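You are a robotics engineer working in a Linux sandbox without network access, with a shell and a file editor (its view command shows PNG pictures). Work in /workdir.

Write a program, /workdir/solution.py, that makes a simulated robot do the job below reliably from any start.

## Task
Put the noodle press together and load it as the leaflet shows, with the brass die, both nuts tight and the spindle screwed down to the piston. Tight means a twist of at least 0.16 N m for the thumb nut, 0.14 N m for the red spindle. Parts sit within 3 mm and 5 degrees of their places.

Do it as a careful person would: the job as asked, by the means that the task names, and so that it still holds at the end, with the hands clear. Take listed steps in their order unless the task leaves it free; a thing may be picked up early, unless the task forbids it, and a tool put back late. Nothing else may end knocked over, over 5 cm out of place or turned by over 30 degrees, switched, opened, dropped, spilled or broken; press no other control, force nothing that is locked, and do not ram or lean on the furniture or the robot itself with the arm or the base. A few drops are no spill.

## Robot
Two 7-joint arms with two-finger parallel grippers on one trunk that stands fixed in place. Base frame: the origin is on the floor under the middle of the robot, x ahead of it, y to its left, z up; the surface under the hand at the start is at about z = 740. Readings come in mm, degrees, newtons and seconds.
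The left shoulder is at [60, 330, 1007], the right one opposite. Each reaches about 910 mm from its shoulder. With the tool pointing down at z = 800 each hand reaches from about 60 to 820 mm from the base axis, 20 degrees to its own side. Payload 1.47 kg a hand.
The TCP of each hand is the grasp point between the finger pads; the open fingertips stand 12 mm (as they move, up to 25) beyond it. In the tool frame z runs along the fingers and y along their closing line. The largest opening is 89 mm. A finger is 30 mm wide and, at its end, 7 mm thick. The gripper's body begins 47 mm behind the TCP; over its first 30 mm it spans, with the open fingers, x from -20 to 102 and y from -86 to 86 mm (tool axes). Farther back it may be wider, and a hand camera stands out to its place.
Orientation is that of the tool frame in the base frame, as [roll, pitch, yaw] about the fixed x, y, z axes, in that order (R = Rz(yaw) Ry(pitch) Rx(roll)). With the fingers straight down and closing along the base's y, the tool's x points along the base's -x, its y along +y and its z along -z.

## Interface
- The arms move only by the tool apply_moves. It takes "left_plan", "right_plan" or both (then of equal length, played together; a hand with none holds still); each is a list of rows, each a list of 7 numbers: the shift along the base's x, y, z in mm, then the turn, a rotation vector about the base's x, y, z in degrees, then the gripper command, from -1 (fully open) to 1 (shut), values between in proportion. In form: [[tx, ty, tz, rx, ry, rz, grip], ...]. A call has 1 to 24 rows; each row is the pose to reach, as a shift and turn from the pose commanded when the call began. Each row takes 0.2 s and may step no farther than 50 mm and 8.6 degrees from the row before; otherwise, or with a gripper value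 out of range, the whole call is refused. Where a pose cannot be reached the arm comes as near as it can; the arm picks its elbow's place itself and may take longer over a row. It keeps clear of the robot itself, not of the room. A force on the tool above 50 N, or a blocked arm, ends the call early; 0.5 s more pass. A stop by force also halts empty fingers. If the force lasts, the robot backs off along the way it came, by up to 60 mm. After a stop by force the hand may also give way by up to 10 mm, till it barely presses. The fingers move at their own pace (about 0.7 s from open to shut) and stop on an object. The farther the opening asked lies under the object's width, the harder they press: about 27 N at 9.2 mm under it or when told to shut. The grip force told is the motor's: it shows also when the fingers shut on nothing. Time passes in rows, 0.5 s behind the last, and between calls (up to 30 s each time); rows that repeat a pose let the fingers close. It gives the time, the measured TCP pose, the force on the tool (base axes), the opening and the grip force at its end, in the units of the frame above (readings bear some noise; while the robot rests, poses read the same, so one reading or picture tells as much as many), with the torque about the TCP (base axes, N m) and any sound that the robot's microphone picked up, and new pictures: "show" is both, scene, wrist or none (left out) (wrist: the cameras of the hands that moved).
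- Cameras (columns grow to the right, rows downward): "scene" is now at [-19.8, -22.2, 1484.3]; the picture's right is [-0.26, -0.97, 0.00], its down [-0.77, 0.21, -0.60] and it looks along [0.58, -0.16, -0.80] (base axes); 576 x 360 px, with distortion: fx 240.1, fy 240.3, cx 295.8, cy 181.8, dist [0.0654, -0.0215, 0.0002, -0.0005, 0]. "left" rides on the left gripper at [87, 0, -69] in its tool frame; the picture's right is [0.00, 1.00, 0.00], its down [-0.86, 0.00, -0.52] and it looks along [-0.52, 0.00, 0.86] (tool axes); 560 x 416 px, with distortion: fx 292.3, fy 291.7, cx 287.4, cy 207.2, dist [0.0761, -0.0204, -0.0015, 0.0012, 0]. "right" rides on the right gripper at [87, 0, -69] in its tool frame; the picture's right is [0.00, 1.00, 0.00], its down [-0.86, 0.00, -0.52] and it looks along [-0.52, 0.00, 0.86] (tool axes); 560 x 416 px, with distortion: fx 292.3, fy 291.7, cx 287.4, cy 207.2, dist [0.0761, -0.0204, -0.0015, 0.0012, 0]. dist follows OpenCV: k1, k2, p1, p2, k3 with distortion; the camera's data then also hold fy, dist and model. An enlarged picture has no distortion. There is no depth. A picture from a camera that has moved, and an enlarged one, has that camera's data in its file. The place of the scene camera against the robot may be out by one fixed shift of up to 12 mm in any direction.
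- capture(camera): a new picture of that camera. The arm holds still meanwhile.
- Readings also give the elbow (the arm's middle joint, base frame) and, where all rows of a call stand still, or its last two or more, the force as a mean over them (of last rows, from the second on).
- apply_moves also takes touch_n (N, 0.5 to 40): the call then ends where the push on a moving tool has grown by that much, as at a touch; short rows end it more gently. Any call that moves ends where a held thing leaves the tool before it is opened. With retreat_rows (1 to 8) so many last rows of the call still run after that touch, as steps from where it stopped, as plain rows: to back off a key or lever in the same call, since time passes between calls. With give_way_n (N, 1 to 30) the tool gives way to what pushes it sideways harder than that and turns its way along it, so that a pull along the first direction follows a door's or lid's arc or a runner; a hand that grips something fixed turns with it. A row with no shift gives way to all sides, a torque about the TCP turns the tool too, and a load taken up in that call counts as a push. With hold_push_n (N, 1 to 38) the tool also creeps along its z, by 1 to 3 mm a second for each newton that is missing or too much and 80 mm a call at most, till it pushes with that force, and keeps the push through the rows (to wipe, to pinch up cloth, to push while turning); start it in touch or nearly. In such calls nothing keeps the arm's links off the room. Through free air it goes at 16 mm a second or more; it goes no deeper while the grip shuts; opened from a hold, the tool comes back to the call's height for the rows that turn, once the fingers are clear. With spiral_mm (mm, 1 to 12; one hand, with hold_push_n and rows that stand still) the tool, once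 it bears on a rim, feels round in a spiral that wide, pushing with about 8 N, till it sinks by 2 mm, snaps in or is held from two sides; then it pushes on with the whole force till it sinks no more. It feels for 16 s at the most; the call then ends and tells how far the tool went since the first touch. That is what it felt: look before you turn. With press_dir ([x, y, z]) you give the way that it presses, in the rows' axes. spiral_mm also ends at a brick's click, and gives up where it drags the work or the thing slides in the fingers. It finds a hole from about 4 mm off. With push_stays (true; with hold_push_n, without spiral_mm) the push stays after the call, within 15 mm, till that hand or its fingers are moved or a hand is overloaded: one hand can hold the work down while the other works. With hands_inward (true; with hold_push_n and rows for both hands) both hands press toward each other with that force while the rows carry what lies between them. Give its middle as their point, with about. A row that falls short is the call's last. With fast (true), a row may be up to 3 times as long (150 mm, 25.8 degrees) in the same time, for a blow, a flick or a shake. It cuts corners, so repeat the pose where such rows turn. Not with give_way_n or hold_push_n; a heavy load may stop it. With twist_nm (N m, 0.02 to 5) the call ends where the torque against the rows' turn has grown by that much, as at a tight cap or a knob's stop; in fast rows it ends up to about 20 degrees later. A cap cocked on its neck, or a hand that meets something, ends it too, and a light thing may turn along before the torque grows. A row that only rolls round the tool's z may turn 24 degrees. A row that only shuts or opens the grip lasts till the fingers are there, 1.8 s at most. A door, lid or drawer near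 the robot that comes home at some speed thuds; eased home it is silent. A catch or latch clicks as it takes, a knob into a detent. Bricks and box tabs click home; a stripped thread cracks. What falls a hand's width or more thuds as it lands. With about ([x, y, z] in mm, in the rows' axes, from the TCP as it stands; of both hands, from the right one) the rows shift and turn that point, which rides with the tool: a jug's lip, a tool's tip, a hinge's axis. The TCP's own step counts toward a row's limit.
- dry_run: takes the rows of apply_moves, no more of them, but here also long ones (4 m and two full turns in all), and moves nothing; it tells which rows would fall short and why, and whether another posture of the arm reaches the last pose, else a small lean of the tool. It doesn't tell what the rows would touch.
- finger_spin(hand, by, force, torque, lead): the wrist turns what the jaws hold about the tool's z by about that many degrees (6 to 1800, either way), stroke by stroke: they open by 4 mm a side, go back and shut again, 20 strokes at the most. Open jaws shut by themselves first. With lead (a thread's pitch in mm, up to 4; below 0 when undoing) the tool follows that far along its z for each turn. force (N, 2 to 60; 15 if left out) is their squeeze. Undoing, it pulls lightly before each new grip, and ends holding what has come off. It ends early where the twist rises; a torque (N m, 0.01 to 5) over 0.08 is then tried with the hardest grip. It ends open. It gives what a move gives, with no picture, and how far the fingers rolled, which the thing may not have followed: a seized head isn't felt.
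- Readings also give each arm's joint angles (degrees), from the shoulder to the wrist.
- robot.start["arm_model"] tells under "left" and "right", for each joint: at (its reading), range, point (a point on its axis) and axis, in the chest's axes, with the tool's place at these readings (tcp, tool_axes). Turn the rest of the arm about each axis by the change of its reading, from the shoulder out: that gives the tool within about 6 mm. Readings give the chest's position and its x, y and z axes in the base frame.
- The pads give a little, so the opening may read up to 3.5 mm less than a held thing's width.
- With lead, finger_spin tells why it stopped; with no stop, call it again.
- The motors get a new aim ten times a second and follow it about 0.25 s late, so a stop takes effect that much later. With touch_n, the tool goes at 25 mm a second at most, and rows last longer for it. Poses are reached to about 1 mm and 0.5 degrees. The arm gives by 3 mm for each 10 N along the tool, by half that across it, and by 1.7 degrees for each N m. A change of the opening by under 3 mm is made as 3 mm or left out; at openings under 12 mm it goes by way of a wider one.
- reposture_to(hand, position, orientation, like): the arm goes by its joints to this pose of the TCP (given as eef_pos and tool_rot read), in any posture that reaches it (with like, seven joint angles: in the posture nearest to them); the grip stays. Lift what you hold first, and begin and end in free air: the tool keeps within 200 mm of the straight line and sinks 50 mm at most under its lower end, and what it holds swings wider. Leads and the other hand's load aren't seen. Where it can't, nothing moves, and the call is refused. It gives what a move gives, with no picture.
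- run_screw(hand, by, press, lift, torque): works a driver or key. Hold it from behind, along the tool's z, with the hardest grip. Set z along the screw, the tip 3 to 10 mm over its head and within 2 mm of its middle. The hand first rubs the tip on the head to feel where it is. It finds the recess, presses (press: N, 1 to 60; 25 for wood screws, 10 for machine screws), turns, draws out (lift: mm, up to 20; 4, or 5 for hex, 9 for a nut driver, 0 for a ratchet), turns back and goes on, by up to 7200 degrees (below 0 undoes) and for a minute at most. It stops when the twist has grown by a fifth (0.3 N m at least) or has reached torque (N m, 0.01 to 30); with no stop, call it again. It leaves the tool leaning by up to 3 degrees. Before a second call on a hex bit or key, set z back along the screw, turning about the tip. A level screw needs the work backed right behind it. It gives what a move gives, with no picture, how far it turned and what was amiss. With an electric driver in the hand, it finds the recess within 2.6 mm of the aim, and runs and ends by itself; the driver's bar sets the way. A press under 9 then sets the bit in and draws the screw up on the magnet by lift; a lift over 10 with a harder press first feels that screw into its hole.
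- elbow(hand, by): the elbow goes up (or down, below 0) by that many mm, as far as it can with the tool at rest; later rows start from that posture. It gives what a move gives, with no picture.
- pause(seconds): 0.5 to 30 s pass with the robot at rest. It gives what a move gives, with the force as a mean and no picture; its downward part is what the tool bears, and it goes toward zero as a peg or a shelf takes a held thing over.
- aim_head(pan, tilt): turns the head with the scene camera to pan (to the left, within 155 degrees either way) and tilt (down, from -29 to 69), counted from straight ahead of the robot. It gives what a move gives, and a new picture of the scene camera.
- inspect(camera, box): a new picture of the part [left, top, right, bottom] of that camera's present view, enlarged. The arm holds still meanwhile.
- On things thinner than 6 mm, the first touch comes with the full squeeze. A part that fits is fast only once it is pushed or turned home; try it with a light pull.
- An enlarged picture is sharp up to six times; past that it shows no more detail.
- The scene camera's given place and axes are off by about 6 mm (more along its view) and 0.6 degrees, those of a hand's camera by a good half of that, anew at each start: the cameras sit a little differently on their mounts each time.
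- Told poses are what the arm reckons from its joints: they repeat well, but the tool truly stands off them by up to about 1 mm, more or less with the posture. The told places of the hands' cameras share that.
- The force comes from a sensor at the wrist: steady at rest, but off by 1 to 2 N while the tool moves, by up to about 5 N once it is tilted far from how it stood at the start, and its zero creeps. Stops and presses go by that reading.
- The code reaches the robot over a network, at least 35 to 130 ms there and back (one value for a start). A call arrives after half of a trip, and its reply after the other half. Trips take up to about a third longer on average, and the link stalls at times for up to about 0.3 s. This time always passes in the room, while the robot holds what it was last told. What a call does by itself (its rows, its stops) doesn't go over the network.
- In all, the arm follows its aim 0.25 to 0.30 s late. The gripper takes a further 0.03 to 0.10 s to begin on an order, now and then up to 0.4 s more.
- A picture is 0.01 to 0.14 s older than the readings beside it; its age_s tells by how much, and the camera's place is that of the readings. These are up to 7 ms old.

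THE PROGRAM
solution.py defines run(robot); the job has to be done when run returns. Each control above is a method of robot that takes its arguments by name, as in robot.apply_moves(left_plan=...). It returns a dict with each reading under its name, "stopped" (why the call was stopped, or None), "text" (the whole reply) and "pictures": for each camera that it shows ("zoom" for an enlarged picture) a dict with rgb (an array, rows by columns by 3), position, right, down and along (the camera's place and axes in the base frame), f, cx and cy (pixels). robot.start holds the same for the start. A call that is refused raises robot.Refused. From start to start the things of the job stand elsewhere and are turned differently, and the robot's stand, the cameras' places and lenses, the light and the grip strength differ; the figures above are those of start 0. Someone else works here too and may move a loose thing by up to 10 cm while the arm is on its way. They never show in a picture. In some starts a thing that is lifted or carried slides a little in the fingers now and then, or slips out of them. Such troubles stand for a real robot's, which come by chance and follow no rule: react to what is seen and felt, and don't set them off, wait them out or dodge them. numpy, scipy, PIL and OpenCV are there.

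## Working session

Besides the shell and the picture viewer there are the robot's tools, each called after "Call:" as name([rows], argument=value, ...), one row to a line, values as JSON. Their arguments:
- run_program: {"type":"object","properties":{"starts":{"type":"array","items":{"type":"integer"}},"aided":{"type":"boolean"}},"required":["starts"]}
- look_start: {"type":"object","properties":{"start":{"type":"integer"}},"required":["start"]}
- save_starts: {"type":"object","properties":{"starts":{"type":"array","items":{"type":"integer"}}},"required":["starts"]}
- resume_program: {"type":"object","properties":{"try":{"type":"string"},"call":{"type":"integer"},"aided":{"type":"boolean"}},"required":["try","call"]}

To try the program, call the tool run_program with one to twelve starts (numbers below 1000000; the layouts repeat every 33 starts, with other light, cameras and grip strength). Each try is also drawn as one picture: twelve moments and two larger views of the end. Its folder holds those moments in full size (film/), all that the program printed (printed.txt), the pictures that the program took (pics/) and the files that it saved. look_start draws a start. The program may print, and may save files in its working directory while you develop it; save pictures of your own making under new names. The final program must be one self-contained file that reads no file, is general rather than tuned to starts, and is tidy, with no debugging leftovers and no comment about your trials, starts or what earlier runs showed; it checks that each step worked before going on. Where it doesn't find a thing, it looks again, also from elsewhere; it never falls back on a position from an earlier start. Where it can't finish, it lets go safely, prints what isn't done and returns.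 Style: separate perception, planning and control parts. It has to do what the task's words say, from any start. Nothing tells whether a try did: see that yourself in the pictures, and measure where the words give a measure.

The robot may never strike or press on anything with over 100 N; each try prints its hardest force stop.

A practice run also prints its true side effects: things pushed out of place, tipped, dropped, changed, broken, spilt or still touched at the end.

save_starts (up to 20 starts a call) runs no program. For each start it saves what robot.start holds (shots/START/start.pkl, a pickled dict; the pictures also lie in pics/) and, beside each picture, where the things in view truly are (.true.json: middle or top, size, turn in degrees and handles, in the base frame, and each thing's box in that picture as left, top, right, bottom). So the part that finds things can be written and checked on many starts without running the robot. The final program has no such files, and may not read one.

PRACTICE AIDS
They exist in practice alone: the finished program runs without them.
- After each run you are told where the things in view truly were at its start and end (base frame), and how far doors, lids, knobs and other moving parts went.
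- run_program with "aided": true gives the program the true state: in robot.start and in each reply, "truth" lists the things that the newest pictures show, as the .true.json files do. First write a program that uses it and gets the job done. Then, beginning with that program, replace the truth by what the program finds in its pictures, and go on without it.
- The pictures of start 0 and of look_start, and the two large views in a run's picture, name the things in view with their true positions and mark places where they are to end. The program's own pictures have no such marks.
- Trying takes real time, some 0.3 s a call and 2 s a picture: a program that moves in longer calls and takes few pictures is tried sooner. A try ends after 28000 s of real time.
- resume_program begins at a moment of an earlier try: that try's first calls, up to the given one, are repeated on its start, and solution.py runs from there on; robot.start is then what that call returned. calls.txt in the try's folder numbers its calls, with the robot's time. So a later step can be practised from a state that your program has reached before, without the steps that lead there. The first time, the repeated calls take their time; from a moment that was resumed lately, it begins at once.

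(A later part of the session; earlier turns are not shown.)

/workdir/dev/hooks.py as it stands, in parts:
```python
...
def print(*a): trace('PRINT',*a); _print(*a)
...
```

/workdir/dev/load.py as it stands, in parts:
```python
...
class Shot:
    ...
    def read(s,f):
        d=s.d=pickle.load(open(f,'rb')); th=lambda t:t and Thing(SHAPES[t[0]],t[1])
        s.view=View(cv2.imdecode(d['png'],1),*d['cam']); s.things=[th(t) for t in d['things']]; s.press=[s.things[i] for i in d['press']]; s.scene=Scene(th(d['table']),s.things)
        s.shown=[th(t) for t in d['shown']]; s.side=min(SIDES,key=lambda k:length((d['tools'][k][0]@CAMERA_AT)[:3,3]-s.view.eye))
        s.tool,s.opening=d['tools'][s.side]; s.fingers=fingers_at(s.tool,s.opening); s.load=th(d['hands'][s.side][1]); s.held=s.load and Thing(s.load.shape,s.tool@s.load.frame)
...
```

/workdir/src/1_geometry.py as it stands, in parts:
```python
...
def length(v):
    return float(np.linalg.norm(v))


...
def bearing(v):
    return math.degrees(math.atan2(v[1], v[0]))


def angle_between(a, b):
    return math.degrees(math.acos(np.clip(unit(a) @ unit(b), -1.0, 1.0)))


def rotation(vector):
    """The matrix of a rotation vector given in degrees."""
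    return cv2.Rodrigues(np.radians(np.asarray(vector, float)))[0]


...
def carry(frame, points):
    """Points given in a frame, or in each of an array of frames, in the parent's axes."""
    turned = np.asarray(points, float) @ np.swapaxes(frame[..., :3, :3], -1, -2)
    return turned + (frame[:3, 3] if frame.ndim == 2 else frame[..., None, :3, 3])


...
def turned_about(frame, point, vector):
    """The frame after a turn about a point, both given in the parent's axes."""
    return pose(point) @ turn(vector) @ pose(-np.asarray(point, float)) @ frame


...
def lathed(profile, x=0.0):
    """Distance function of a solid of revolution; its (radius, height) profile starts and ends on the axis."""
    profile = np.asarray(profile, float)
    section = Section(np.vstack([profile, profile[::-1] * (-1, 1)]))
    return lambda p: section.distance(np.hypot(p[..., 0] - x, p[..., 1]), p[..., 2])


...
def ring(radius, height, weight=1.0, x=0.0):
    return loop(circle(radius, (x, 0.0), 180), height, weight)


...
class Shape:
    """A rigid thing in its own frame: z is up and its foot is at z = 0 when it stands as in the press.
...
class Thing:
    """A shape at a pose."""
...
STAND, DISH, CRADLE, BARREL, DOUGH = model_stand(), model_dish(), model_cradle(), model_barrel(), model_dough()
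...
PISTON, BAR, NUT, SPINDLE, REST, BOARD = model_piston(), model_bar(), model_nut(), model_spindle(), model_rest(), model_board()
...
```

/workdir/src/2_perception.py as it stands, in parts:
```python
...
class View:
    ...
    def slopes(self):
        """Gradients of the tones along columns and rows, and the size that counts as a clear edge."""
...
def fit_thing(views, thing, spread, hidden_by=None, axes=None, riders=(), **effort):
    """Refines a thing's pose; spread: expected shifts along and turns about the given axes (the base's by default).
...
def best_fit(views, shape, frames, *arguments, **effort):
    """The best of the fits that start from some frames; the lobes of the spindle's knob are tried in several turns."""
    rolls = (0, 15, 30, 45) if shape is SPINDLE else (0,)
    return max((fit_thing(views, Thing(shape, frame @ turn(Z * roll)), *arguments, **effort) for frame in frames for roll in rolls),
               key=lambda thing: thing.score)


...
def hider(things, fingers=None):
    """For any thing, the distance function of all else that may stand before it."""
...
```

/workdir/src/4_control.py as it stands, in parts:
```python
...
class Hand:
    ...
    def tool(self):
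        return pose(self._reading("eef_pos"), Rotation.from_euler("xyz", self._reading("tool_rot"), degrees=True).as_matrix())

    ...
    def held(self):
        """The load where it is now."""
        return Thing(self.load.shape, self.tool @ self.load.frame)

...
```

View /tmp/a.png

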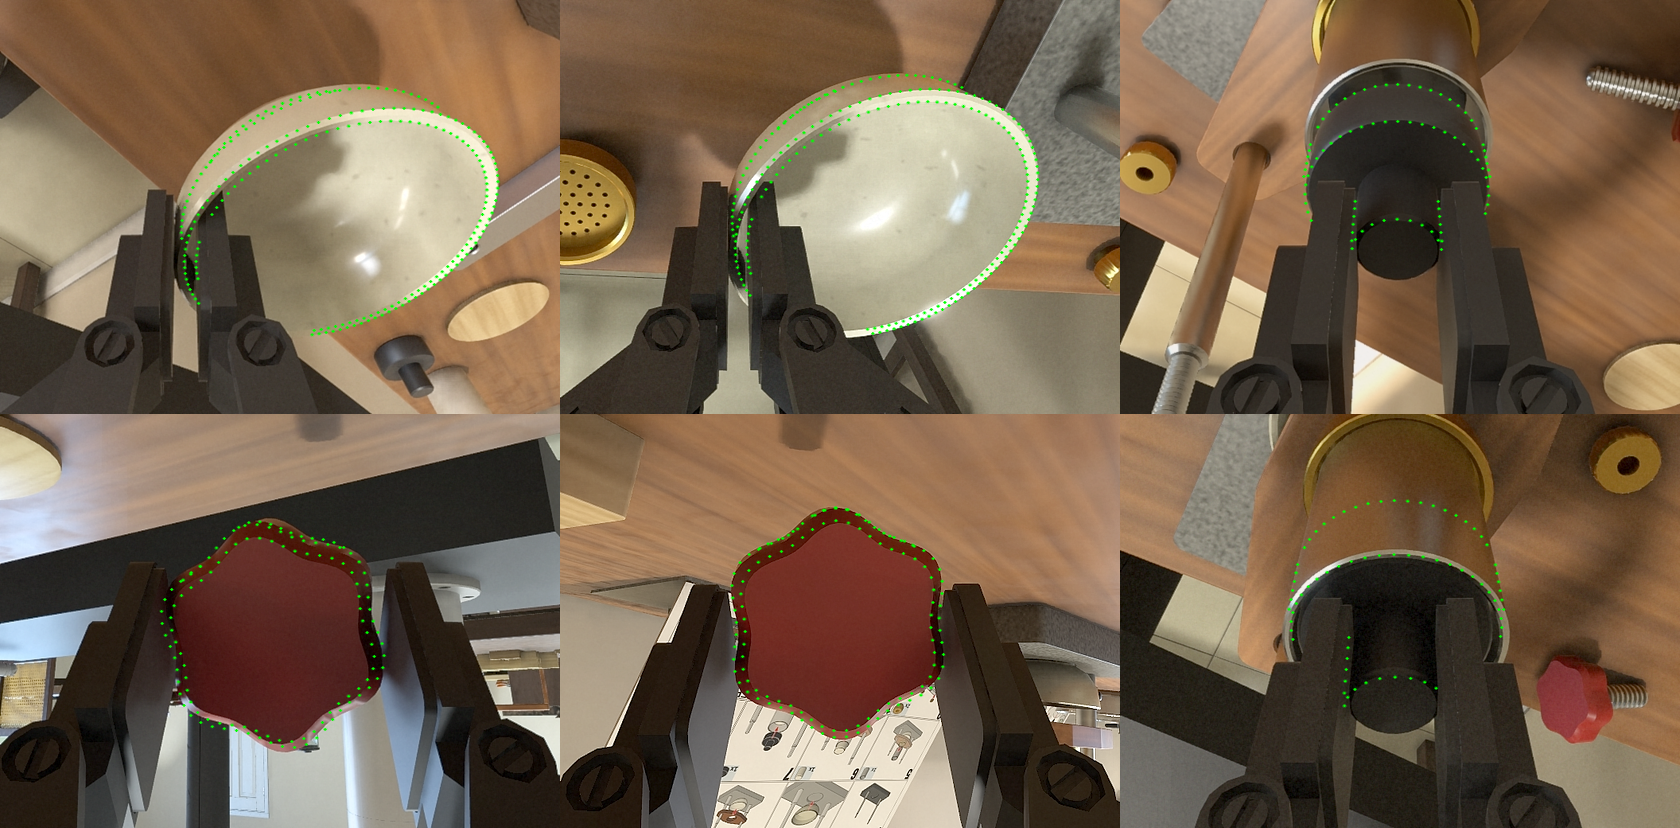

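```bash
cd /workdir && for s in 026_start6 026_start10 026_start12 026_start13 026_start15 026_start16 026_start18; do echo "== $s"; awk '/== step 9/{f=1} /strokes/{if(f)exit} f' runs/$s/log.txt | grep -vE " J |look|first turn|== step" | awk '/ err /{e=$0; sub(/.*err/,"",e); next} /ease/{n++; last=$0; next} {if(n){print "   ease x" n, last; n=0} if($3=="load"||$3=="handover")print $0,"ERR",e; else print}' | cut -d' ' -f3- | cut -c1-140; done
```

```text
== 026_start6
plans spindle [('Carry', (22.6), 'right', (0, -60, 0)), ('Relay', (17.6), 'right', (0, 75, 180))]
closed spindle 46.80 27.9 push [-0.5  0.3 -0.1]
load [ 0.08  0.45 -0.69] [-1.15  0.49  1.07] 0.80 depth 15.00 ERR  [0.29 0.9  0.14]
load [ 0.68 -0.72 -0.26] [-0.83  0.28 -0.17] 0.81 depth 15.00 ERR  [-0.43 -0.37 -0.43]
plans spindle [('Carry', (9.6), 'left', (0, -30, 0))]
closed spindle 47.20 27.7 push [ 0.2 -0.  -0.1]
load [ 0.77  0.09 -0.75] [  7.89   1.21 -13.61] 0.53 depth 12.00 ERR  [ 1.35 -1.44  0.97]
load [-0.32  0.03  1.66] [ 0.62  0.27 -0.55] 0.53 depth 12.00 ERR  [-0.05 -1.22 -1.11]
press [ 0.29  0.55 -0.36] -0.18 0.54
lower left 2.38
 ease x4 [613 1134s]    ease 2.30 [-1.41  0.1   7.8 ] [ 0.09 -0.06  0.03]
load [ 0.23 -0.2   0.21] [ 0.43  0.85 -0.55] 0.57 depth 12.00 ERR  [-0.21 -0.85 -1.38]
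inserted 2.38
STOP apply_moves stopped in row 2 (left hand): it sank and bears again, or is held from two sides; the commanded pose is now the measured on
   spiral -4.10
load [ 0.49 -0.27 -2.16] [-0.57 -0.92  0.56] 0.81 depth 13.00 ERR  [0.05 0.67 0.7 ]
lower left 0.46
load [ 0.08 -0.03 -0.18] [-0.09 -0.18  0.3 ] 0.81 depth 13.00 ERR  [-0.08  0.69  0.9 ]
inserted 0.65
   pull 1004.60 [ 2.15 -2.99  0.9 ]
   pull 1004.60 [ 1.75 -2.99 -1.8 ]
   pull 1004.70 [ 1.55 -2.99 -3.2 ]
== 026_start10
plans spindle [('Carry', (9.3), 'right', (0, -30, 0))]
closed spindle 48.00 23.9 push [-0.3  0.1  0. ]
load [0.63 0.07 0.39] [ 0.48  0.35 -0.29] 0.72 depth 13.50 ERR  [-3.72  1.3   0.05]
load [ 0.42 -0.04 -0.32] [ 0.41  0.82 -0.35] 0.66 depth 14.00 ERR  [ 1.76 -2.64  0.7 ]
press [-0.2  -0.04  0.23] 0.01 0.65
lower left 4.34
 ease x7 [612 1094s]    ease 4.00 [ 0.29 -0.    8.19] [ 0.16 -0.09  0.  ]
load [0.1  0.17 0.61] [ 0.48  0.3  -0.03] 0.71 depth 13.50 ERR  [ 2.78 -2.73  0.54]
inserted 3.87
STOP apply_moves stopped in row 2 (right hand): it sank and bears again, or is held from two sides; the commanded pose is now the measured o
   spiral -7.50
load [ 1.85 -0.4  -3.3 ] [ 0.32  0.68 -1.15] 0.79 depth 13.50 ERR  [0.16 0.38 0.76]
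lower left 0.10
load [ 0.1  -0.05 -0.19] [ 0.3  -0.11 -0.5 ] 0.82 depth 13.50 ERR  [0.16 0.45 1.  ]
inserted 0.34
   pull 1004.20 [-1.19 -2.08  1.1 ]
   pull 1004.20 [-0.79 -1.98 -1.3 ]
   pull 1004.20 [-0.89 -1.98 -2.7 ]
   pull 1004.30 [-0.69 -1.78 -6.4 ]
== 026_start12
plans spindle [('Carry', (11.4), 'right', (0, 45, 180))]
closed spindle 46.20 22.5 push [-0.1  0.1 -0. ]
load [ 0.33 -0.3  -0.02] [ 31.82   0.41 -33.22] 0.52 depth 15.00 ERR  [0.33 1.48 0.22]
load [-0.09 -0.26  0.8 ] [ 0.89  0.34 -1.29] 0.62 depth 15.00 ERR  [-0.14  1.07  0.05]
press [-0.21  1.05 -0.06] 0.39 0.68
lower left 2.01
 ease x6 [697 1182s]    ease 2.00 [-2.7  -2.4   7.79] [-0.06 -0.1  -0.02]
load [-1.24 -0.08  0.96] [ 0.08  0.14 -0.22] 0.85 depth 15.00 ERR  [-0.3   0.25  0.6 ]
inserted 0.39
   pull 1003.10 [3.35 2.5  2.3 ]
   pull 1003.10 [4.05 2.9  0.3 ]
   pull 1003.20 [ 4.75  3.4  -1.5 ]
   pull 1003.20 [ 5.15  3.61 -2.4 ]
   pull 1003.30 [ 6.05  4.2  -4.3 ]
== 026_start13
plans spindle [('Carry', (12.8), 'right', (0, 37, 180))]
closed spindle 46.70 28.2 push [ 0.19  0.3  -0.1 ]
load [-0.26  0.3   0.27] [ 1.42 -0.05 -1.1 ] 0.78 depth 12.00 ERR  [1.92 1.36 0.15]
load [ 0.1   0.07 -0.48] [ 0.78  0.31 -0.67] 0.81 depth 12.00 ERR  [2.66 0.26 1.14]
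press [-0.44  0.54 -1.58] 0.05 0.54
lower left 2.48
 ease x5 [591 1078s]    ease 2.30 [-0.41 -0.71  8.  ] [ 0.1   0.06 -0.  ]
load [-0.9   0.    0.88] [ 0.57  0.97 -0.73] 0.83 depth 12.00 ERR  [1.56 0.55 1.32]
inserted 1.18
   pull 1008.70 [ 0.89 -3.5  -2.9 ]
   pull 1008.70 [ 0.99 -3.6  -6.4 ]
== 026_start15
plans spindle [('Carry', (10.2), 'right', (0, 30, 180))]
PRINT setback: the spindle lies differently than seen before
plans spindle [('Carry', (10.2), 'right', (0, -22, 0))]
closed spindle 19.20 28.3 push [-1.1  0.1  5. ]
PRINT setback: the fingers didn't close on the spindle
plans spindle [('Carry', (9.2), 'right', (0, -22, 0))]
PRINT setback: the spindle lies differently than seen before
plans spindle [('Carry', (12.5), 'left', (0, 30, 180))]
closed spindle 47.30 27.6 push [-0.  -0.1 -0.1]
load [0.19 0.01 0.46] [ 23.04   0.45 -39.99] 0.57 depth 12.00 ERR  [-0.71 -2.16  0.27]
load [0.13 0.28 0.13] [ 0.26  0.29 -0.36] 0.81 depth 12.00 ERR  [ 0.12  0.5  -0.17]
press [-0.72  1.01 -0.35] 0.20 0.61
lower left 2.26
 ease x7 [541 1041s]    ease 2.20 [-0.01  0.    7.51] [ 0.23 -0.07  0.01]
load [-0.48  0.3   0.72] [-0.37 -0.19  0.93] 0.84 depth 12.00 ERR  [ 0.38 -0.33  0.88]
inserted 1.41
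   pull 1014.00 [-0.02 -0.33  1.7 ]
   pull 1014.00 [-0.02 -0.63  0.2 ]
   pull 1014.00 [-0.12 -0.74 -2.7 ]
   pull 1014.00 [-0.32 -0.64 -5.8 ]
== 026_start16
plans spindle [('Carry', (7.6), 'right', (0, -30, 0))]
closed spindle 47.50 28.0 push [0.21 0.2  0.  ]
load [-0.41 -0.33  0.64] [  6.75   0.27 -12.75] 0.52 depth 14.00 ERR  [ 2.22  3.36 -0.17]
load [0.48 0.18 0.47] [-0.41  0.73  0.7 ] 0.50 depth 13.50 ERR  [-3.72  1.1  -0.34]
press [ 0.59 -0.6  -0.24] -0.22 0.59
lower left 3.19
 ease x4 [544 990s]    ease 3.20 [-1.1 -0.5  8.2] [0.08 0.03 0.01]
load [ 0.07 -0.06 -0.38] [-0.6  -0.13  0.53] 0.56 depth 14.00 ERR  [-4.1   0.75 -0.09]
inserted 3.56
STOP apply_moves stopped in row 2 (right hand): it sank and bears again, or is held from two sides; the commanded pose is now the measured o
   spiral -4.70
load [ 1.74  0.73 -0.75] [ 0.93  0.71 -0.22] 0.82 depth 15.00 ERR  [-0.02 -0.31  0.64]
lower left 0.28
load [ 0.23  0.01 -0.05] [ 0.08  0.19 -0.34] 0.83 depth 15.00 ERR  [ 0.05 -0.07  0.81]
inserted 0.45
   pull 1009.50 [ 1.18  0.09 -1.3 ]
   pull 1009.50 [ 0.47  0.59 -7.2 ]
== 026_start18
plans spindle [('Carry', (9.3), 'right', (0, -30, 0))]
closed spindle 47.20 27.9 push [ 0.2 -0.4  0.1]
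load [ 0.02 -0.61 -0.27] [ 0.06 -0.21 -0.25] 0.83 depth 15.00 ERR  [-0.65  1.09  1.04]
load [ 0.22 -0.28 -0.28] [ 0.19  0.66 -0.07] 0.78 depth 15.00 ERR  [ 0.46 -0.5   0.1 ]
press [ 0.62 -1.24 -0.24] -0.12 0.63
lower left 2.12
 ease x5 [556 994s]    ease 1.00 [ 0.1 -0.5  8.2] [0.04 0.12 0.01]
load [-0.22 -0.26  0.58] [-0.43  0.38  0.08] 0.79 depth 15.00 ERR  [-0.99 -0.13  1.07]
inserted 0.49
   pull 1006.10 [ 0.81  2.5  -0.5 ]
   pull 1006.10 [-0.09  2.4  -4.  ]
```

```bash
cd /workdir && cat > /tmp/r4.py <<'EOF'
exec(open('/workdir/dev/load.py').read())
import multiprocessing as mp
cv2.setNumThreads(1)
R=pickle.load(open('/tmp/loads.pkl','rb'))
def one(f):
    s=Shot.__new__(Shot); s.read(f); h=s.held; T=[np.array(q['centre']) for q in s.d['truth'] if q['name']=='red spindle'][0]
    hb=hider([],s.fingers); ax=s.tool[:3,:3]; out=[]
    v=angle_between(s.view.eye-carry(h.frame,Z*56.),h.frame[:3,2])
    for spread,tilts in (((2.5,.8,3,1.2,4,1.2),(0,)),((2.5,1.5,3,4,5,4),(0,)),((2.5,1.5,3,4,5,4),(-8,0,8))):
        t=best_fit([s.view],SPINDLE,[turned_about(h.frame,carry(s.tool,Z*12.),ax[:,1]*a) for a in tilts],spread,hb,ax,reach=9.)
        out.append('%.2f %.1f'%(t.score,length(t.centre-T)))
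    return f[14:-9],'view %d'%v,' | '.join(out)
with mp.Pool(2) as p:
    for r in p.map(one,[r[0] for r in R if r[1]=='spindle' and not r[2]]): print(*r)
EOF
export OMP_NUM_THREADS=1 OPENBLAS_NUM_THREADS=1; time python3 /tmp/r4.py
```

```text
025_start1/v070 view 91 0.56 4.3 | 0.56 4.3 | 0.59 5.8
025_start1/v071 view 87 0.68 0.5 | 0.69 0.5 | 0.70 0.5
025_start3/v078 view 11 0.82 1.7 | 0.82 1.6 | 0.82 1.6
025_start3/v079 view 11 0.82 1.3 | 0.83 1.3 | 0.83 1.3
025_start7/v077 view 1 0.85 1.2 | 0.86 1.0 | 0.86 1.0
025_start7/v078 view 2 0.88 1.4 | 0.88 1.4 | 0.88 1.4
025_start8/v074 view 130 0.66 1.5 | 0.66 1.7 | 0.67 1.6
025_start8/v075 view 134 0.60 2.6 | 0.60 2.0 | 0.60 2.0
025_start8/v077 view 35 0.77 2.1 | 0.78 2.1 | 0.78 1.4
025_start8/v078 view 36 0.71 2.5 | 0.74 2.2 | 0.74 2.2
026_start10/v073 view 11 0.72 3.9 | 0.75 3.1 | 0.76 3.3
026_start10/v074 view 11 0.66 3.2 | 0.69 2.6 | 0.69 2.6
026_start12/v090 view 2 0.52 1.5 | 0.89 0.7 | 0.89 0.7
026_start12/v091 view 1 0.62 1.1 | 0.83 0.9 | 0.83 0.9
026_start13/v077 view 3 0.78 2.4 | 0.89 2.1 | 0.89 2.1
026_start13/v078 view 3 0.81 2.9 | 0.85 2.7 | 0.85 2.7
026_start15/v077 view 14 0.57 2.3 | 0.84 1.2 | 0.84 1.2
026_start15/v078 view 14 0.81 0.5 | 0.82 0.4 | 0.82 0.7
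026_start16/v073 view 12 0.52 4.0 | 0.67 3.4 | 0.68 3.6
026_start16/v074 view 13 0.50 3.9 | 0.71 2.7 | 0.71 2.7
026_start18/v077 view 13 0.83 1.6 | 0.84 1.4 | 0.84 1.4
026_start18/v078 view 13 0.78 0.7 | 0.79 0.5 | 0.79 0.5
026_start6/v073 view 30 0.80 1.0 | 0.83 0.9 | 0.83 0.8
026_start6/v074 view 29 0.81 0.7 | 0.82 0.7 | 0.82 0.7
026_start6/v076 view 12 0.53 2.2 | 0.80 1.8 | 0.80 1.8
026_start6/v077 view 14 0.53 1.6 | 0.74 0.5 | 0.75 1.5
real	0m17.320s
user	0m31.553s
sys	0m0.148s
```

```bash
cd /workdir && cat > /tmp/r5.py <<'EOF'
exec(open('/workdir/dev/load.py').read())
import multiprocessing as mp
cv2.setNumThreads(1)
R=pickle.load(open('/tmp/loads.pkl','rb'))
S=[]
for r in R:
    if r[1]=='dish' and not r[2]: s=Shot.__new__(Shot); s.read(r[0]); s.view.slopes(); S.append(s)
def mk(ro,zo,ri,zi,wi):
    profile = [(0, 0), (27, 0), (27, 6), (38, 15), (43.6, 26), (ro+.1, zo-.3), (44, zo+.1), (ri, zi-.2), (40.5, 27), (35, 17), (24, 9), (0, 8)]
    edges = [ring(ro, zo), ring(ri, zi, wi), ring(43.9, 26, 0.1), ring(38, 15, 0.05), ring(27, 0, 0.1)]
    return Shape("dish", [lathed(profile)], edges, (), [DISH.spots],"cream", tilts=(0, 180))
def one(p):
    sh=mk(*p); E=[]; sc=[]
    for s in S:
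        T=[np.array(q['centre']) for q in s.d['truth'] if q['name']=='noodle dish'][0]
        t=fit_thing([s.view],Thing(sh,s.held.frame),(2.5,.8,3,1.2,4,1.2),hider([],s.fingers),s.tool[:3,:3],reach=9.)
        E.append(rotation(Z*bearing(s.tool[:3,0])).T@(t.centre-T)); sc.append(t.score)
    E=np.array(E); return p,round(np.mean(sc),3),E.mean(0),E.std(0),np.linalg.norm(E,axis=1).max().round(1)
P=[(45.3,37.3,42.1,37.6,.5),(44.9,37.3,41.7,37.6,.5),(45,37.3,42.1,37.6,.5),(45,37.3,42.4,37.6,.5),(45,37.3,42.1,37.3,.5),(45,37.6,42.1,37.6,.5),(45,37.3,42.1,37.9,.5),(45,37.3,42.1,37.6,1),(45,37.3,41.8,37.3,1),(45,37.6,42.4,37.6,1)]
with mp.Pool(2) as p:
    for r in p.map(one,P): print(*r)
EOF
export OMP_NUM_THREADS=1 OPENBLAS_NUM_THREADS=1; time python3 /tmp/r5.py
```

```text
(45.3, 37.3, 42.1, 37.6, 0.5) 0.745 [-1.09 -0.11 -1.12] [0.67 0.88 0.41] 3.4
(44.9, 37.3, 41.7, 37.6, 0.5) 0.745 [-0.49 -0.21 -0.63] [0.79 0.91 0.68] 5.1
(45, 37.3, 42.1, 37.6, 0.5) 0.726 [-0.75 -0.13 -0.75] [0.73 0.84 0.49] 4.6
(45, 37.3, 42.4, 37.6, 0.5) 0.686 [-0.78 -0.07 -0.79] [0.72 0.77 0.43] 2.8
(45, 37.3, 42.1, 37.3, 0.5) 0.754 [-0.7  -0.13 -0.9 ] [0.72 0.84 0.5 ] 4.7
(45, 37.6, 42.1, 37.6, 0.5) 0.754 [-0.7  -0.14 -1.06] [0.73 0.84 0.61] 5.5
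(45, 37.3, 42.1, 37.9, 0.5) 0.712 [-0.72 -0.14 -0.63] [0.73 0.85 0.49] 4.5
(45, 37.3, 42.1, 37.6, 1) 0.687 [-0.65 -0.05 -0.91] [0.7  0.7  0.38] 2.7
(45, 37.3, 41.8, 37.3, 1) 0.772 [-0.38 -0.05 -0.77] [0.68 0.62 0.37] 2.5
(45, 37.6, 42.4, 37.6, 1) 0.649 [-0.96 -0.1  -1.43] [0.7  0.85 0.4 ] 3.0
real	0m11.689s
user	0m18.960s
sys	0m0.354s
```

```bash
cd /workdir && python3 - <<'EOF'
import glob,re,numpy as np
np.set_printoptions(precision=0,suppress=True,linewidth=200)
for f in sorted(glob.glob('runs/026_*/log.txt')):
    prev=-9
    for l in open(f):
        if '   J ' in l:
            a=[np.array(x.split(),float) for x in re.findall(r'\[([-\d. ]+)\]',l)]; c=int(l[1:].split()[0])
            d=np.linalg.norm(a[3]-a[4])
            if d>60 and c>4 and c>prev+3: print(f[8:16],c,l.split()[3],a[0],'q',a[1],'nat',a[2],'elb',round(d),a[3][2])
            if d>60: prev=c
EOF
grep -c reposture runs/026_*/calls.txt
```

```text
_start10 21 l [707. 171. 957. -37. -18.  26.] q [-25.  37.  38.  86.  23.  52.   4.] nat [ 2. 32. -0. 84. 47. 61. -8.] elb 69 1217.0
_start12 329 l [601.  42. 979.   0.   0. -91.] q [ -0.  35.  42.  75. -23.  79. -78.] nat [ 28.  29.  -0.  76.  -0.  76. -91.] elb 65 1225.0
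_start12 337 l [601.  42. 978.  -0.   0. -91.] q [ -0.  35.  42.  75. -22.  79. -78.] nat [ 28.  29.  -0.  76.   0.  76. -91.] elb 65 1225.0
_start12 345 l [601.  42. 978.  -0.   1. -91.] q [  0.  35.  41.  75. -22.  79. -78.] nat [ 28.  29.  -0.  75.   0.  76. -91.] elb 64 1224.0
_start12 353 l [601.  42. 976.   0.   0. -91.] q [  0.  35.  41.  76. -22.  78. -78.] nat [ 28.  29.  -0.  76.  -0.  75. -91.] elb 64 1225.0
_start12 361 l [601.  42. 976.  -0.   1. -91.] q [ -0.  35.  41.  75. -22.  78. -78.] nat [ 28.  29.  -0.  76.   0.  75. -91.] elb 65 1225.0
_start12 369 l [601.  42. 974.   0.   1. -90.] q [  0.  35.  41.  75. -22.  78. -78.] nat [ 28.  29.  -0.  76.  -0.  75. -90.] elb 64 1224.0
_start12 377 l [600.  42. 975.   0.   0. -91.] q [ -1.  35.  43.  75. -24.  79. -78.] nat [ 28.  29.  -0.  76.  -0.  75. -91.] elb 69 1224.0
_start12 385 l [601.  42. 974.  -0.   1. -90.] q [ -1.  35.  42.  76. -23.  78. -78.] nat [ 28.  29.  -0.  76.   0.  75. -90.] elb 68 1224.0
_start12 393 l [601.  42. 972.   0.   0. -91.] q [ -1.  35.  42.  76. -24.  78. -78.] nat [ 28.  29.  -0.  77.  -0.  75. -91.] elb 68 1224.0
_start12 401 l [601.  42. 972.   0.   0. -90.] q [ -1.  35.  42.  76. -23.  78. -77.] nat [ 28.  29.  -0.  77.  -0.  75. -90.] elb 67 1224.0
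_start12 409 l [600.  42. 972.  -0.   1. -91.] q [ -0.  35.  42.  76. -23.  78. -78.] nat [ 28.  29.  -0.  76.   0.  75. -91.] elb 68 1223.0
_start12 431 l [ 482. -225.  839.  -24.  -18.  -52.] q [ 15.  52.  44.  85. -10.  38. -56.] nat [ 47.  43.  -0.  83.  38.  44. -84.] elb 108 1156.0
_start12 472 l [756.  22. 982. -26. -26. -45.] q [ -7.  52.  45.  62.  -7.  51. -49.] nat [ 17.  45.  -0.  60.  35.  56. -68.] elb 74 1157.0
_start12 480 l [756.  22. 982. -26. -26. -45.] q [ -7.  52.  45.  62.  -8.  50. -49.] nat [ 17.  45.  -0.  61.  35.  55. -67.] elb 74 1157.0
_start12 488 l [756.  22. 981. -26. -26. -46.] q [ -7.  53.  46.  61.  -8.  51. -49.] nat [ 17.  45.  -0.  60.  35.  56. -68.] elb 74 1155.0
_start12 496 l [756.  23. 981. -26. -26. -45.] q [ -7.  52.  44.  62.  -6.  50. -50.] nat [ 17.  45.  -0.  61.  35.  55. -68.] elb 72 1159.0
_start12 504 l [756.  22. 981. -26. -26. -45.] q [ -7.  52.  44.  62.  -6.  51. -50.] nat [ 17.  45.  -0.  60.  35.  56. -68.] elb 72 1157.0
_start12 512 l [756.  22. 980. -26. -26. -45.] q [ -7.  51.  43.  63.  -5.  50. -50.] nat [ 17.  45.  -0.  61.  35.  55. -68.] elb 71 1160.0
_start12 520 l [756.  22. 979. -26. -26. -45.] q [ -7.  52.  44.  62.  -6.  50. -50.] nat [ 17.  45.  -0.  60.  35.  56. -68.] elb 72 1158.0
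_start12 528 l [756.  22. 979. -26. -26. -45.] q [ -7.  52.  44.  62.  -6.  50. -50.] nat [ 17.  45.  -0.  61.  35.  55. -68.] elb 72 1158.0
_start12 536 l [756.  22. 979. -26. -26. -45.] q [ -6.  52.  43.  62.  -4.  50. -51.] nat [ 17.  45.  -0.  61.  36.  55. -68.] elb 70 1159.0
_start12 544 l [756.  22. 979. -26. -26. -45.] q [ -6.  52.  43.  62.  -5.  50. -50.] nat [ 17.  45.  -0.  61.  35.  55. -68.] elb 70 1158.0
_start12 552 l [756.  22. 979. -26. -26. -45.] q [ -6.  52.  42.  62.  -4.  50. -51.] nat [ 17.  45.  -0.  60.  35.  55. -68.] elb 68 1159.0
_start12 560 l [756.  22. 978. -26. -26. -45.] q [ -5.  51.  41.  62.  -3.  50. -51.] nat [ 17.  45.  -0.  61.  35.  55. -68.] elb 67 1160.0
_start12 568 l [756.  22. 977. -26. -26. -45.] q [ -6.  51.  42.  63.  -4.  49. -51.] nat [ 17.  45.  -0.  61.  36.  55. -68.] elb 70 1160.0
_start12 576 l [756.  22. 977. -26. -26. -45.] q [ -6.  51.  41.  63.  -3.  49. -52.] nat [ 17.  45.  -0.  62.  35.  54. -68.] elb 67 1162.0
_start12 584 l [756.  22. 977. -26. -26. -46.] q [ -5.  51.  40.  62.  -2.  50. -52.] nat [ 17.  45.  -0.  60.  35.  56. -68.] elb 65 1160.0
_start12 592 l [756.  22. 977. -26. -26. -45.] q [ -5.  51.  41.  62.  -3.  50. -51.] nat [ 17.  45.  -0.  61.  35.  55. -68.] elb 66 1159.0
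_start12 600 l [756.  22. 976. -26. -26. -45.] q [ -5.  51.  40.  63.  -2.  50. -52.] nat [ 17.  45.  -0.  61.  36.  55. -68.] elb 66 1161.0
_start12 608 l [756.  21. 976. -26. -26. -45.] q [ -5.  50.  39.  63.  -1.  49. -52.] nat [ 17.  45.  -0.  62.  35.  54. -68.] elb 66 1162.0
_start12 616 l [756.  22. 975. -26. -26. -45.] q [ -6.  51.  41.  62.  -3.  50. -51.] nat [ 17.  45.  -0.  61.  35.  55. -68.] elb 67 1160.0
_start12 624 l [756.  22. 975. -26. -26. -45.] q [ -5.  51.  40.  63.  -2.  49. -52.] nat [ 17.  45.  -0.  62.  36.  54. -68.] elb 66 1162.0
_start12 632 l [756.  22. 974. -26. -26. -45.] q [ -5.  51.  39.  63.  -1.  50. -52.] nat [ 17.  45.  -0.  61.  35.  55. -68.] elb 64 1161.0
_start12 640 l [756.  22. 974. -26. -26. -45.] q [ -4.  51.  39.  62.  -0.  50. -53.] nat [ 17.  45.  -0.  61.  36.  55. -68.] elb 62 1161.0
_start12 648 l [756.  22. 975. -26. -26. -45.] q [ -4.  50.  38.  62.   0.  50. -53.] nat [ 17.  45.  -0.  61.  35.  55. -68.] elb 61 1162.0
_start12 656 l [756.  23. 974. -26. -26. -46.] q [ -5.  51.  40.  63.  -1.  49. -53.] nat [ 17.  45.  -0.  61.  36.  55. -69.] elb 65 1161.0
_start12 740 l [ 680.   38. 1007.  -27.  -13.  -64.] q [ -7.  41.  38.  68.   4.  66. -69.] nat [ 16.  36.  -0.  67.  30.  70. -81.] elb 60 1202.0
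_start13 443 r [ 358. -101.  978.    0.    1.  -48.] q [  0. -21.  33. 132.  12.  67.  37.] nat [ 37. -18.  -0. 133.   0.  66.  47.] elb 62 1296.0
_start13 461 r [ 359. -101.  980.    0.    0.  -93.] q [ -6. -23.  38. 132.  15.  68.  79.] nat [ 37. -18.  -0. 133.   0.  66.  93.] elb 79 1292.0
_start13 469 r [ 359. -102.  980.    0.   -0.  -93.] q [ -5. -24.  37. 133.  16.  67.  79.] nat [ 37. -19.  -0. 134.   0.  65.  92.] elb 78 1292.0
_start13 477 r [ 359. -101.  978.   -0.   -0.  -93.] q [ -4. -24.  37. 134.  15.  66.  80.] nat [ 37. -19.  -0. 134.  -0.  64.  93.] elb 77 1292.0
_start13 485 r [ 358. -101.  978.    0.   -0.  -93.] q [ -3. -24.  36. 134.  15.  66.  80.] nat [ 37. -19.  -0. 134.   0.  64.  93.] elb 76 1292.0
_start13 493 r [ 358. -101.  978.    0.   -0.  -93.] q [ -5. -24.  38. 133.  16.  67.  80.] nat [ 38. -18.  -0. 134.   0.  65.  93.] elb 79 1292.0
_start13 501 r [ 358. -102.  976.   -0.   -0.  -93.] q [ -4. -24.  36. 134.  15.  66.  80.] nat [ 38. -19.  -0. 134.  -0.  64.  93.] elb 76 1292.0
_start13 509 r [ 358. -101.  975.    1.   -0.  -93.] q [ -3. -23.  36. 134.  15.  66.  79.] nat [ 37. -18.  -0. 134.   1.  64.  92.] elb 73 1293.0
_start13 517 r [ 358. -101.  975.    0.   -1.  -93.] q [ -3. -24.  36. 134.  15.  65.  80.] nat [ 37. -19.  -0. 135.   0.  63.  93.] elb 74 1292.0
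_start13 525 r [ 358. -101.  974.    0.    0.  -93.] q [ -3. -23.  36. 134.  15.  66.  80.] nat [ 37. -18.  -0. 134.   0.  64.  93.] elb 71 1294.0
_start13 533 r [ 358. -102.  974.   -0.   -0.  -93.] q [ -2. -23.  36. 134.  15.  65.  80.] nat [ 38. -19.  -0. 135.  -0.  63.  93.] elb 73 1293.0
_start13 541 r [ 358. -101.  974.    0.   -0.  -93.] q [ -2. -23.  36. 134.  14.  66.  81.] nat [ 37. -18.  -0. 134.   0.  64.  93.] elb 71 1294.0
_start13 549 r [ 358. -101.  973.   -0.   -0.  -78.] q [  1. -22.  33. 134.  13.  65.  67.] nat [ 38. -18.  -0. 135.  -0.  64.  79.] elb 65 1295.0
_start13 568 r [ 309. -231.  838.  -39.  -15.   64.] q [  4. -32.  51. 169. -26.  41. -15.] nat [ 51. -21.  -0. 166. -53.  56.   5.] elb 125 1272.0
_start13 578 r [ 431. -110. 1030.   20.  -32.   33.] q [ 69. -40. -43. 147.  -9.  32. -31.] nat [ 23. -29.  -0. 145.  38.  39. -65.] elb 143 1257.0
_start13 595 r [ 422. -101. 1011.   -4.  -37.   -5.] q [  5. -36.  30. 153.  29.  24. -15.] nat [ 34. -32.  -0. 155. -12.  21.  17.] elb 88 1272.0
_start15 27 r [ 167. -279. 1164.    2.  -19. -175.] q [-14. -78.   2. 133.  16. 110. 144.] nat [-109.  -66.   -0.  134.   15.  126.   48.] elb 389 1119.0
_start18 289 l [584.   4. 980.  -0.  -0. -91.] q [  4.  35.  42.  74. -23.  79. -78.] nat [ 32.  29.  -0.  75.   0.  76. -91.] elb 66 1223.0
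_start18 297 l [584.   5. 979.   0.   0. -91.] q [  4.  36.  41.  73. -23.  80. -78.] nat [ 32.  30.  -0.  74.  -0.  76. -91.] elb 65 1221.0
_start18 305 l [584.   4. 978.  -0.   0. -90.] q [  4.  36.  42.  74. -23.  79. -78.] nat [ 32.  29.  -0.  75.   0.  75. -91.] elb 67 1222.0
_start18 313 l [584.   4. 978.   0.   0. -91.] q [  4.  36.  42.  74. -24.  79. -78.] nat [ 32.  30.  -0.  75.  -0.  76. -91.] elb 66 1221.0
_start18 321 l [584.   5. 976.  -0.   0. -91.] q [  5.  36.  40.  74. -22.  79. -79.] nat [ 32.  30.  -0.  75.   0.  76. -91.] elb 64 1222.0
_start18 329 l [584.   4. 976.   0.   0. -91.] q [  4.  35.  40.  74. -23.  78. -78.] nat [ 32.  30.  -0.  75.  -0.  75. -91.] elb 64 1223.0
_start18 337 l [584.   4. 975.  -0.   0. -91.] q [  4.  36.  41.  74. -23.  78. -78.] nat [ 32.  30.  -0.  75.   0.  75. -91.] elb 65 1222.0
_start18 345 l [584.   4. 975.   0.   0. -91.] q [  4.  36.  41.  74. -23.  78. -78.] nat [ 32.  30.  -0.  75.  -0.  75. -91.] elb 66 1222.0
_start18 353 l [584.   4. 974.  -0.   0. -91.] q [  5.  36.  40.  74. -22.  78. -78.] nat [ 32.  30.  -0.  75.   0.  76. -91.] elb 63 1222.0
_start18 361 l [584.   4. 972.   0.   0. -91.] q [  5.  36.  40.  74. -22.  78. -78.] nat [ 32.  30.  -0.  75.  -0.  75. -91.] elb 63 1222.0
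_start18 369 l [584.   4. 972.  -0.   0. -91.] q [  4.  35.  40.  75. -22.  78. -78.] nat [ 32.  30.  -0.  76.   0.  75. -91.] elb 64 1223.0
_start5/ 13 r [ 586.  160. 1002.  -12.  -32.  -47.] q [ 73.  32. -34.  88.   6.  34.  48.] nat [ 45.  27.   0.  87. -22.  35.  65.] elb 62 1234.0
_start6/ 401 r [700. -11. 982. -25. -17. -56.] q [ 59.  46. -42.  66.   4.  60.  59.] nat [ 34.  40.   0.  65. -30.  64.  74.] elb 70 1181.0
_start6/ 409 r [699. -11. 982. -25. -17. -56.] q [ 58.  46. -42.  66.   4.  60.  59.] nat [ 34.  40.   0.  64. -30.  64.  74.] elb 68 1181.0
_start6/ 417 r [700. -11. 981. -25. -17. -56.] q [ 58.  46. -40.  66.   2.  60.  60.] nat [ 34.  40.   0.  65. -30.  64.  74.] elb 65 1183.0
_start6/ 425 r [700. -11. 981. -25. -17. -56.] q [ 58.  46. -40.  66.   2.  60.  59.] nat [ 34.  40.   0.  64. -30.  64.  74.] elb 65 1182.0
_start6/ 433 r [700. -11. 980. -25. -17. -56.] q [ 58.  46. -41.  66.   2.  59.  59.] nat [ 34.  40.   0.  65. -30.  63.  74.] elb 67 1183.0
_start6/ 441 r [700. -11. 980. -25. -17. -56.] q [ 58.  46. -41.  66.   3.  60.  59.] nat [ 34.  40.   0.  64. -30.  64.  74.] elb 66 1181.0
_start6/ 449 r [699. -11. 979. -25. -17. -56.] q [ 57.  45. -40.  67.   1.  59.  60.] nat [ 34.  40.   0.  66. -30.  63.  75.] elb 65 1184.0
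_start6/ 457 r [699. -11. 979. -24. -17. -56.] q [ 57.  46. -39.  66.   2.  60.  60.] nat [ 34.  40.   0.  65. -29.  64.  74.] elb 64 1183.0
_start6/ 465 r [699. -11. 979. -25. -17. -56.] q [ 58.  46. -40.  66.   2.  60.  60.] nat [ 34.  40.   0.  65. -30.  64.  74.] elb 66 1182.0
_start6/ 473 r [700. -11. 978. -25. -17. -56.] q [ 57.  45. -39.  66.   1.  60.  60.] nat [ 34.  40.   0.  65. -30.  64.  74.] elb 64 1184.0
_start6/ 481 r [699. -11. 978. -25. -17. -56.] q [ 56.  45. -38.  67.  -0.  59.  61.] nat [ 34.  40.   0.  66. -30.  63.  74.] elb 62 1185.0
_start6/ 489 r [700. -12. 977. -25. -17. -56.] q [ 56.  45. -38.  66.   0.  59.  60.] nat [ 34.  40.   0.  65. -30.  63.  74.] elb 62 1184.0
_start6/ 497 r [700. -11. 976. -25. -17. -56.] q [ 57.  46. -39.  66.   0.  59.  60.] nat [ 34.  40.   0.  65. -30.  63.  74.] elb 64 1183.0
_start6/ 505 r [699. -11. 977. -25. -17. -56.] q [ 56.  45. -38.  67.  -0.  59.  61.] nat [ 34.  40.   0.  66. -30.  63.  75.] elb 61 1186.0
_start6/ 513 r [700. -11. 976. -25. -17. -56.] q [ 57.  45. -39.  67.   0.  59.  61.] nat [ 34.  40.   0.  66. -30.  63.  75.] elb 64 1184.0
_start6/ 521 r [700. -11. 975. -24. -17. -56.] q [ 56.  45. -37.  67.  -1.  59.  61.] nat [ 34.  40.   0.  65. -30.  63.  74.] elb 60 1185.0
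_start6/ 529 r [700. -11. 974. -25. -17. -56.] q [ 57.  45. -38.  67.   0.  59.  61.] nat [ 34.  40.   0.  66. -30.  63.  75.] elb 63 1183.0
_start6/ 537 r [699. -11. 975. -25. -17. -56.] q [ 56.  45. -37.  67.  -1.  58.  61.] nat [ 34.  40.   0.  66. -30.  63.  74.] elb 61 1186.0
_start6/ 553 r [699. -11. 974. -25. -17. -55.] q [ 57.  44. -37.  68.  -1.  58.  61.] nat [ 34.  39.   0.  67. -31.  62.  75.] elb 62 1187.0
_start9/ 207 r [807. -64. 806. -20. -56. -20.] q [ 52.  73. -56.  78. -43. -12.  99.] nat [  20.   57.    0.   74. -118.   19.  130.] elb 130 1067.0
_start9/ 217 r [ 532.  194. 1008.   43.  -36.   49.] q [-15.  74.  88.  89. -41.  40. -40.] nat [ 37.  29.   0.  87.  65.  53. -97.] elb 243 1088.0
runs/026_start10/calls.txt:11
runs/026_start11/calls.txt:6
runs/026_start12/calls.txt:14
runs/026_start13/calls.txt:13
runs/026_start14/calls.txt:6
runs/026_start15/calls.txt:12
runs/026_start16/calls.txt:11
runs/026_start17/calls.txt:7
runs/026_start18/calls.txt:8
runs/026_start5/calls.txt:10
runs/026_start6/calls.txt:15
runs/026_start9/calls.txt:7
```

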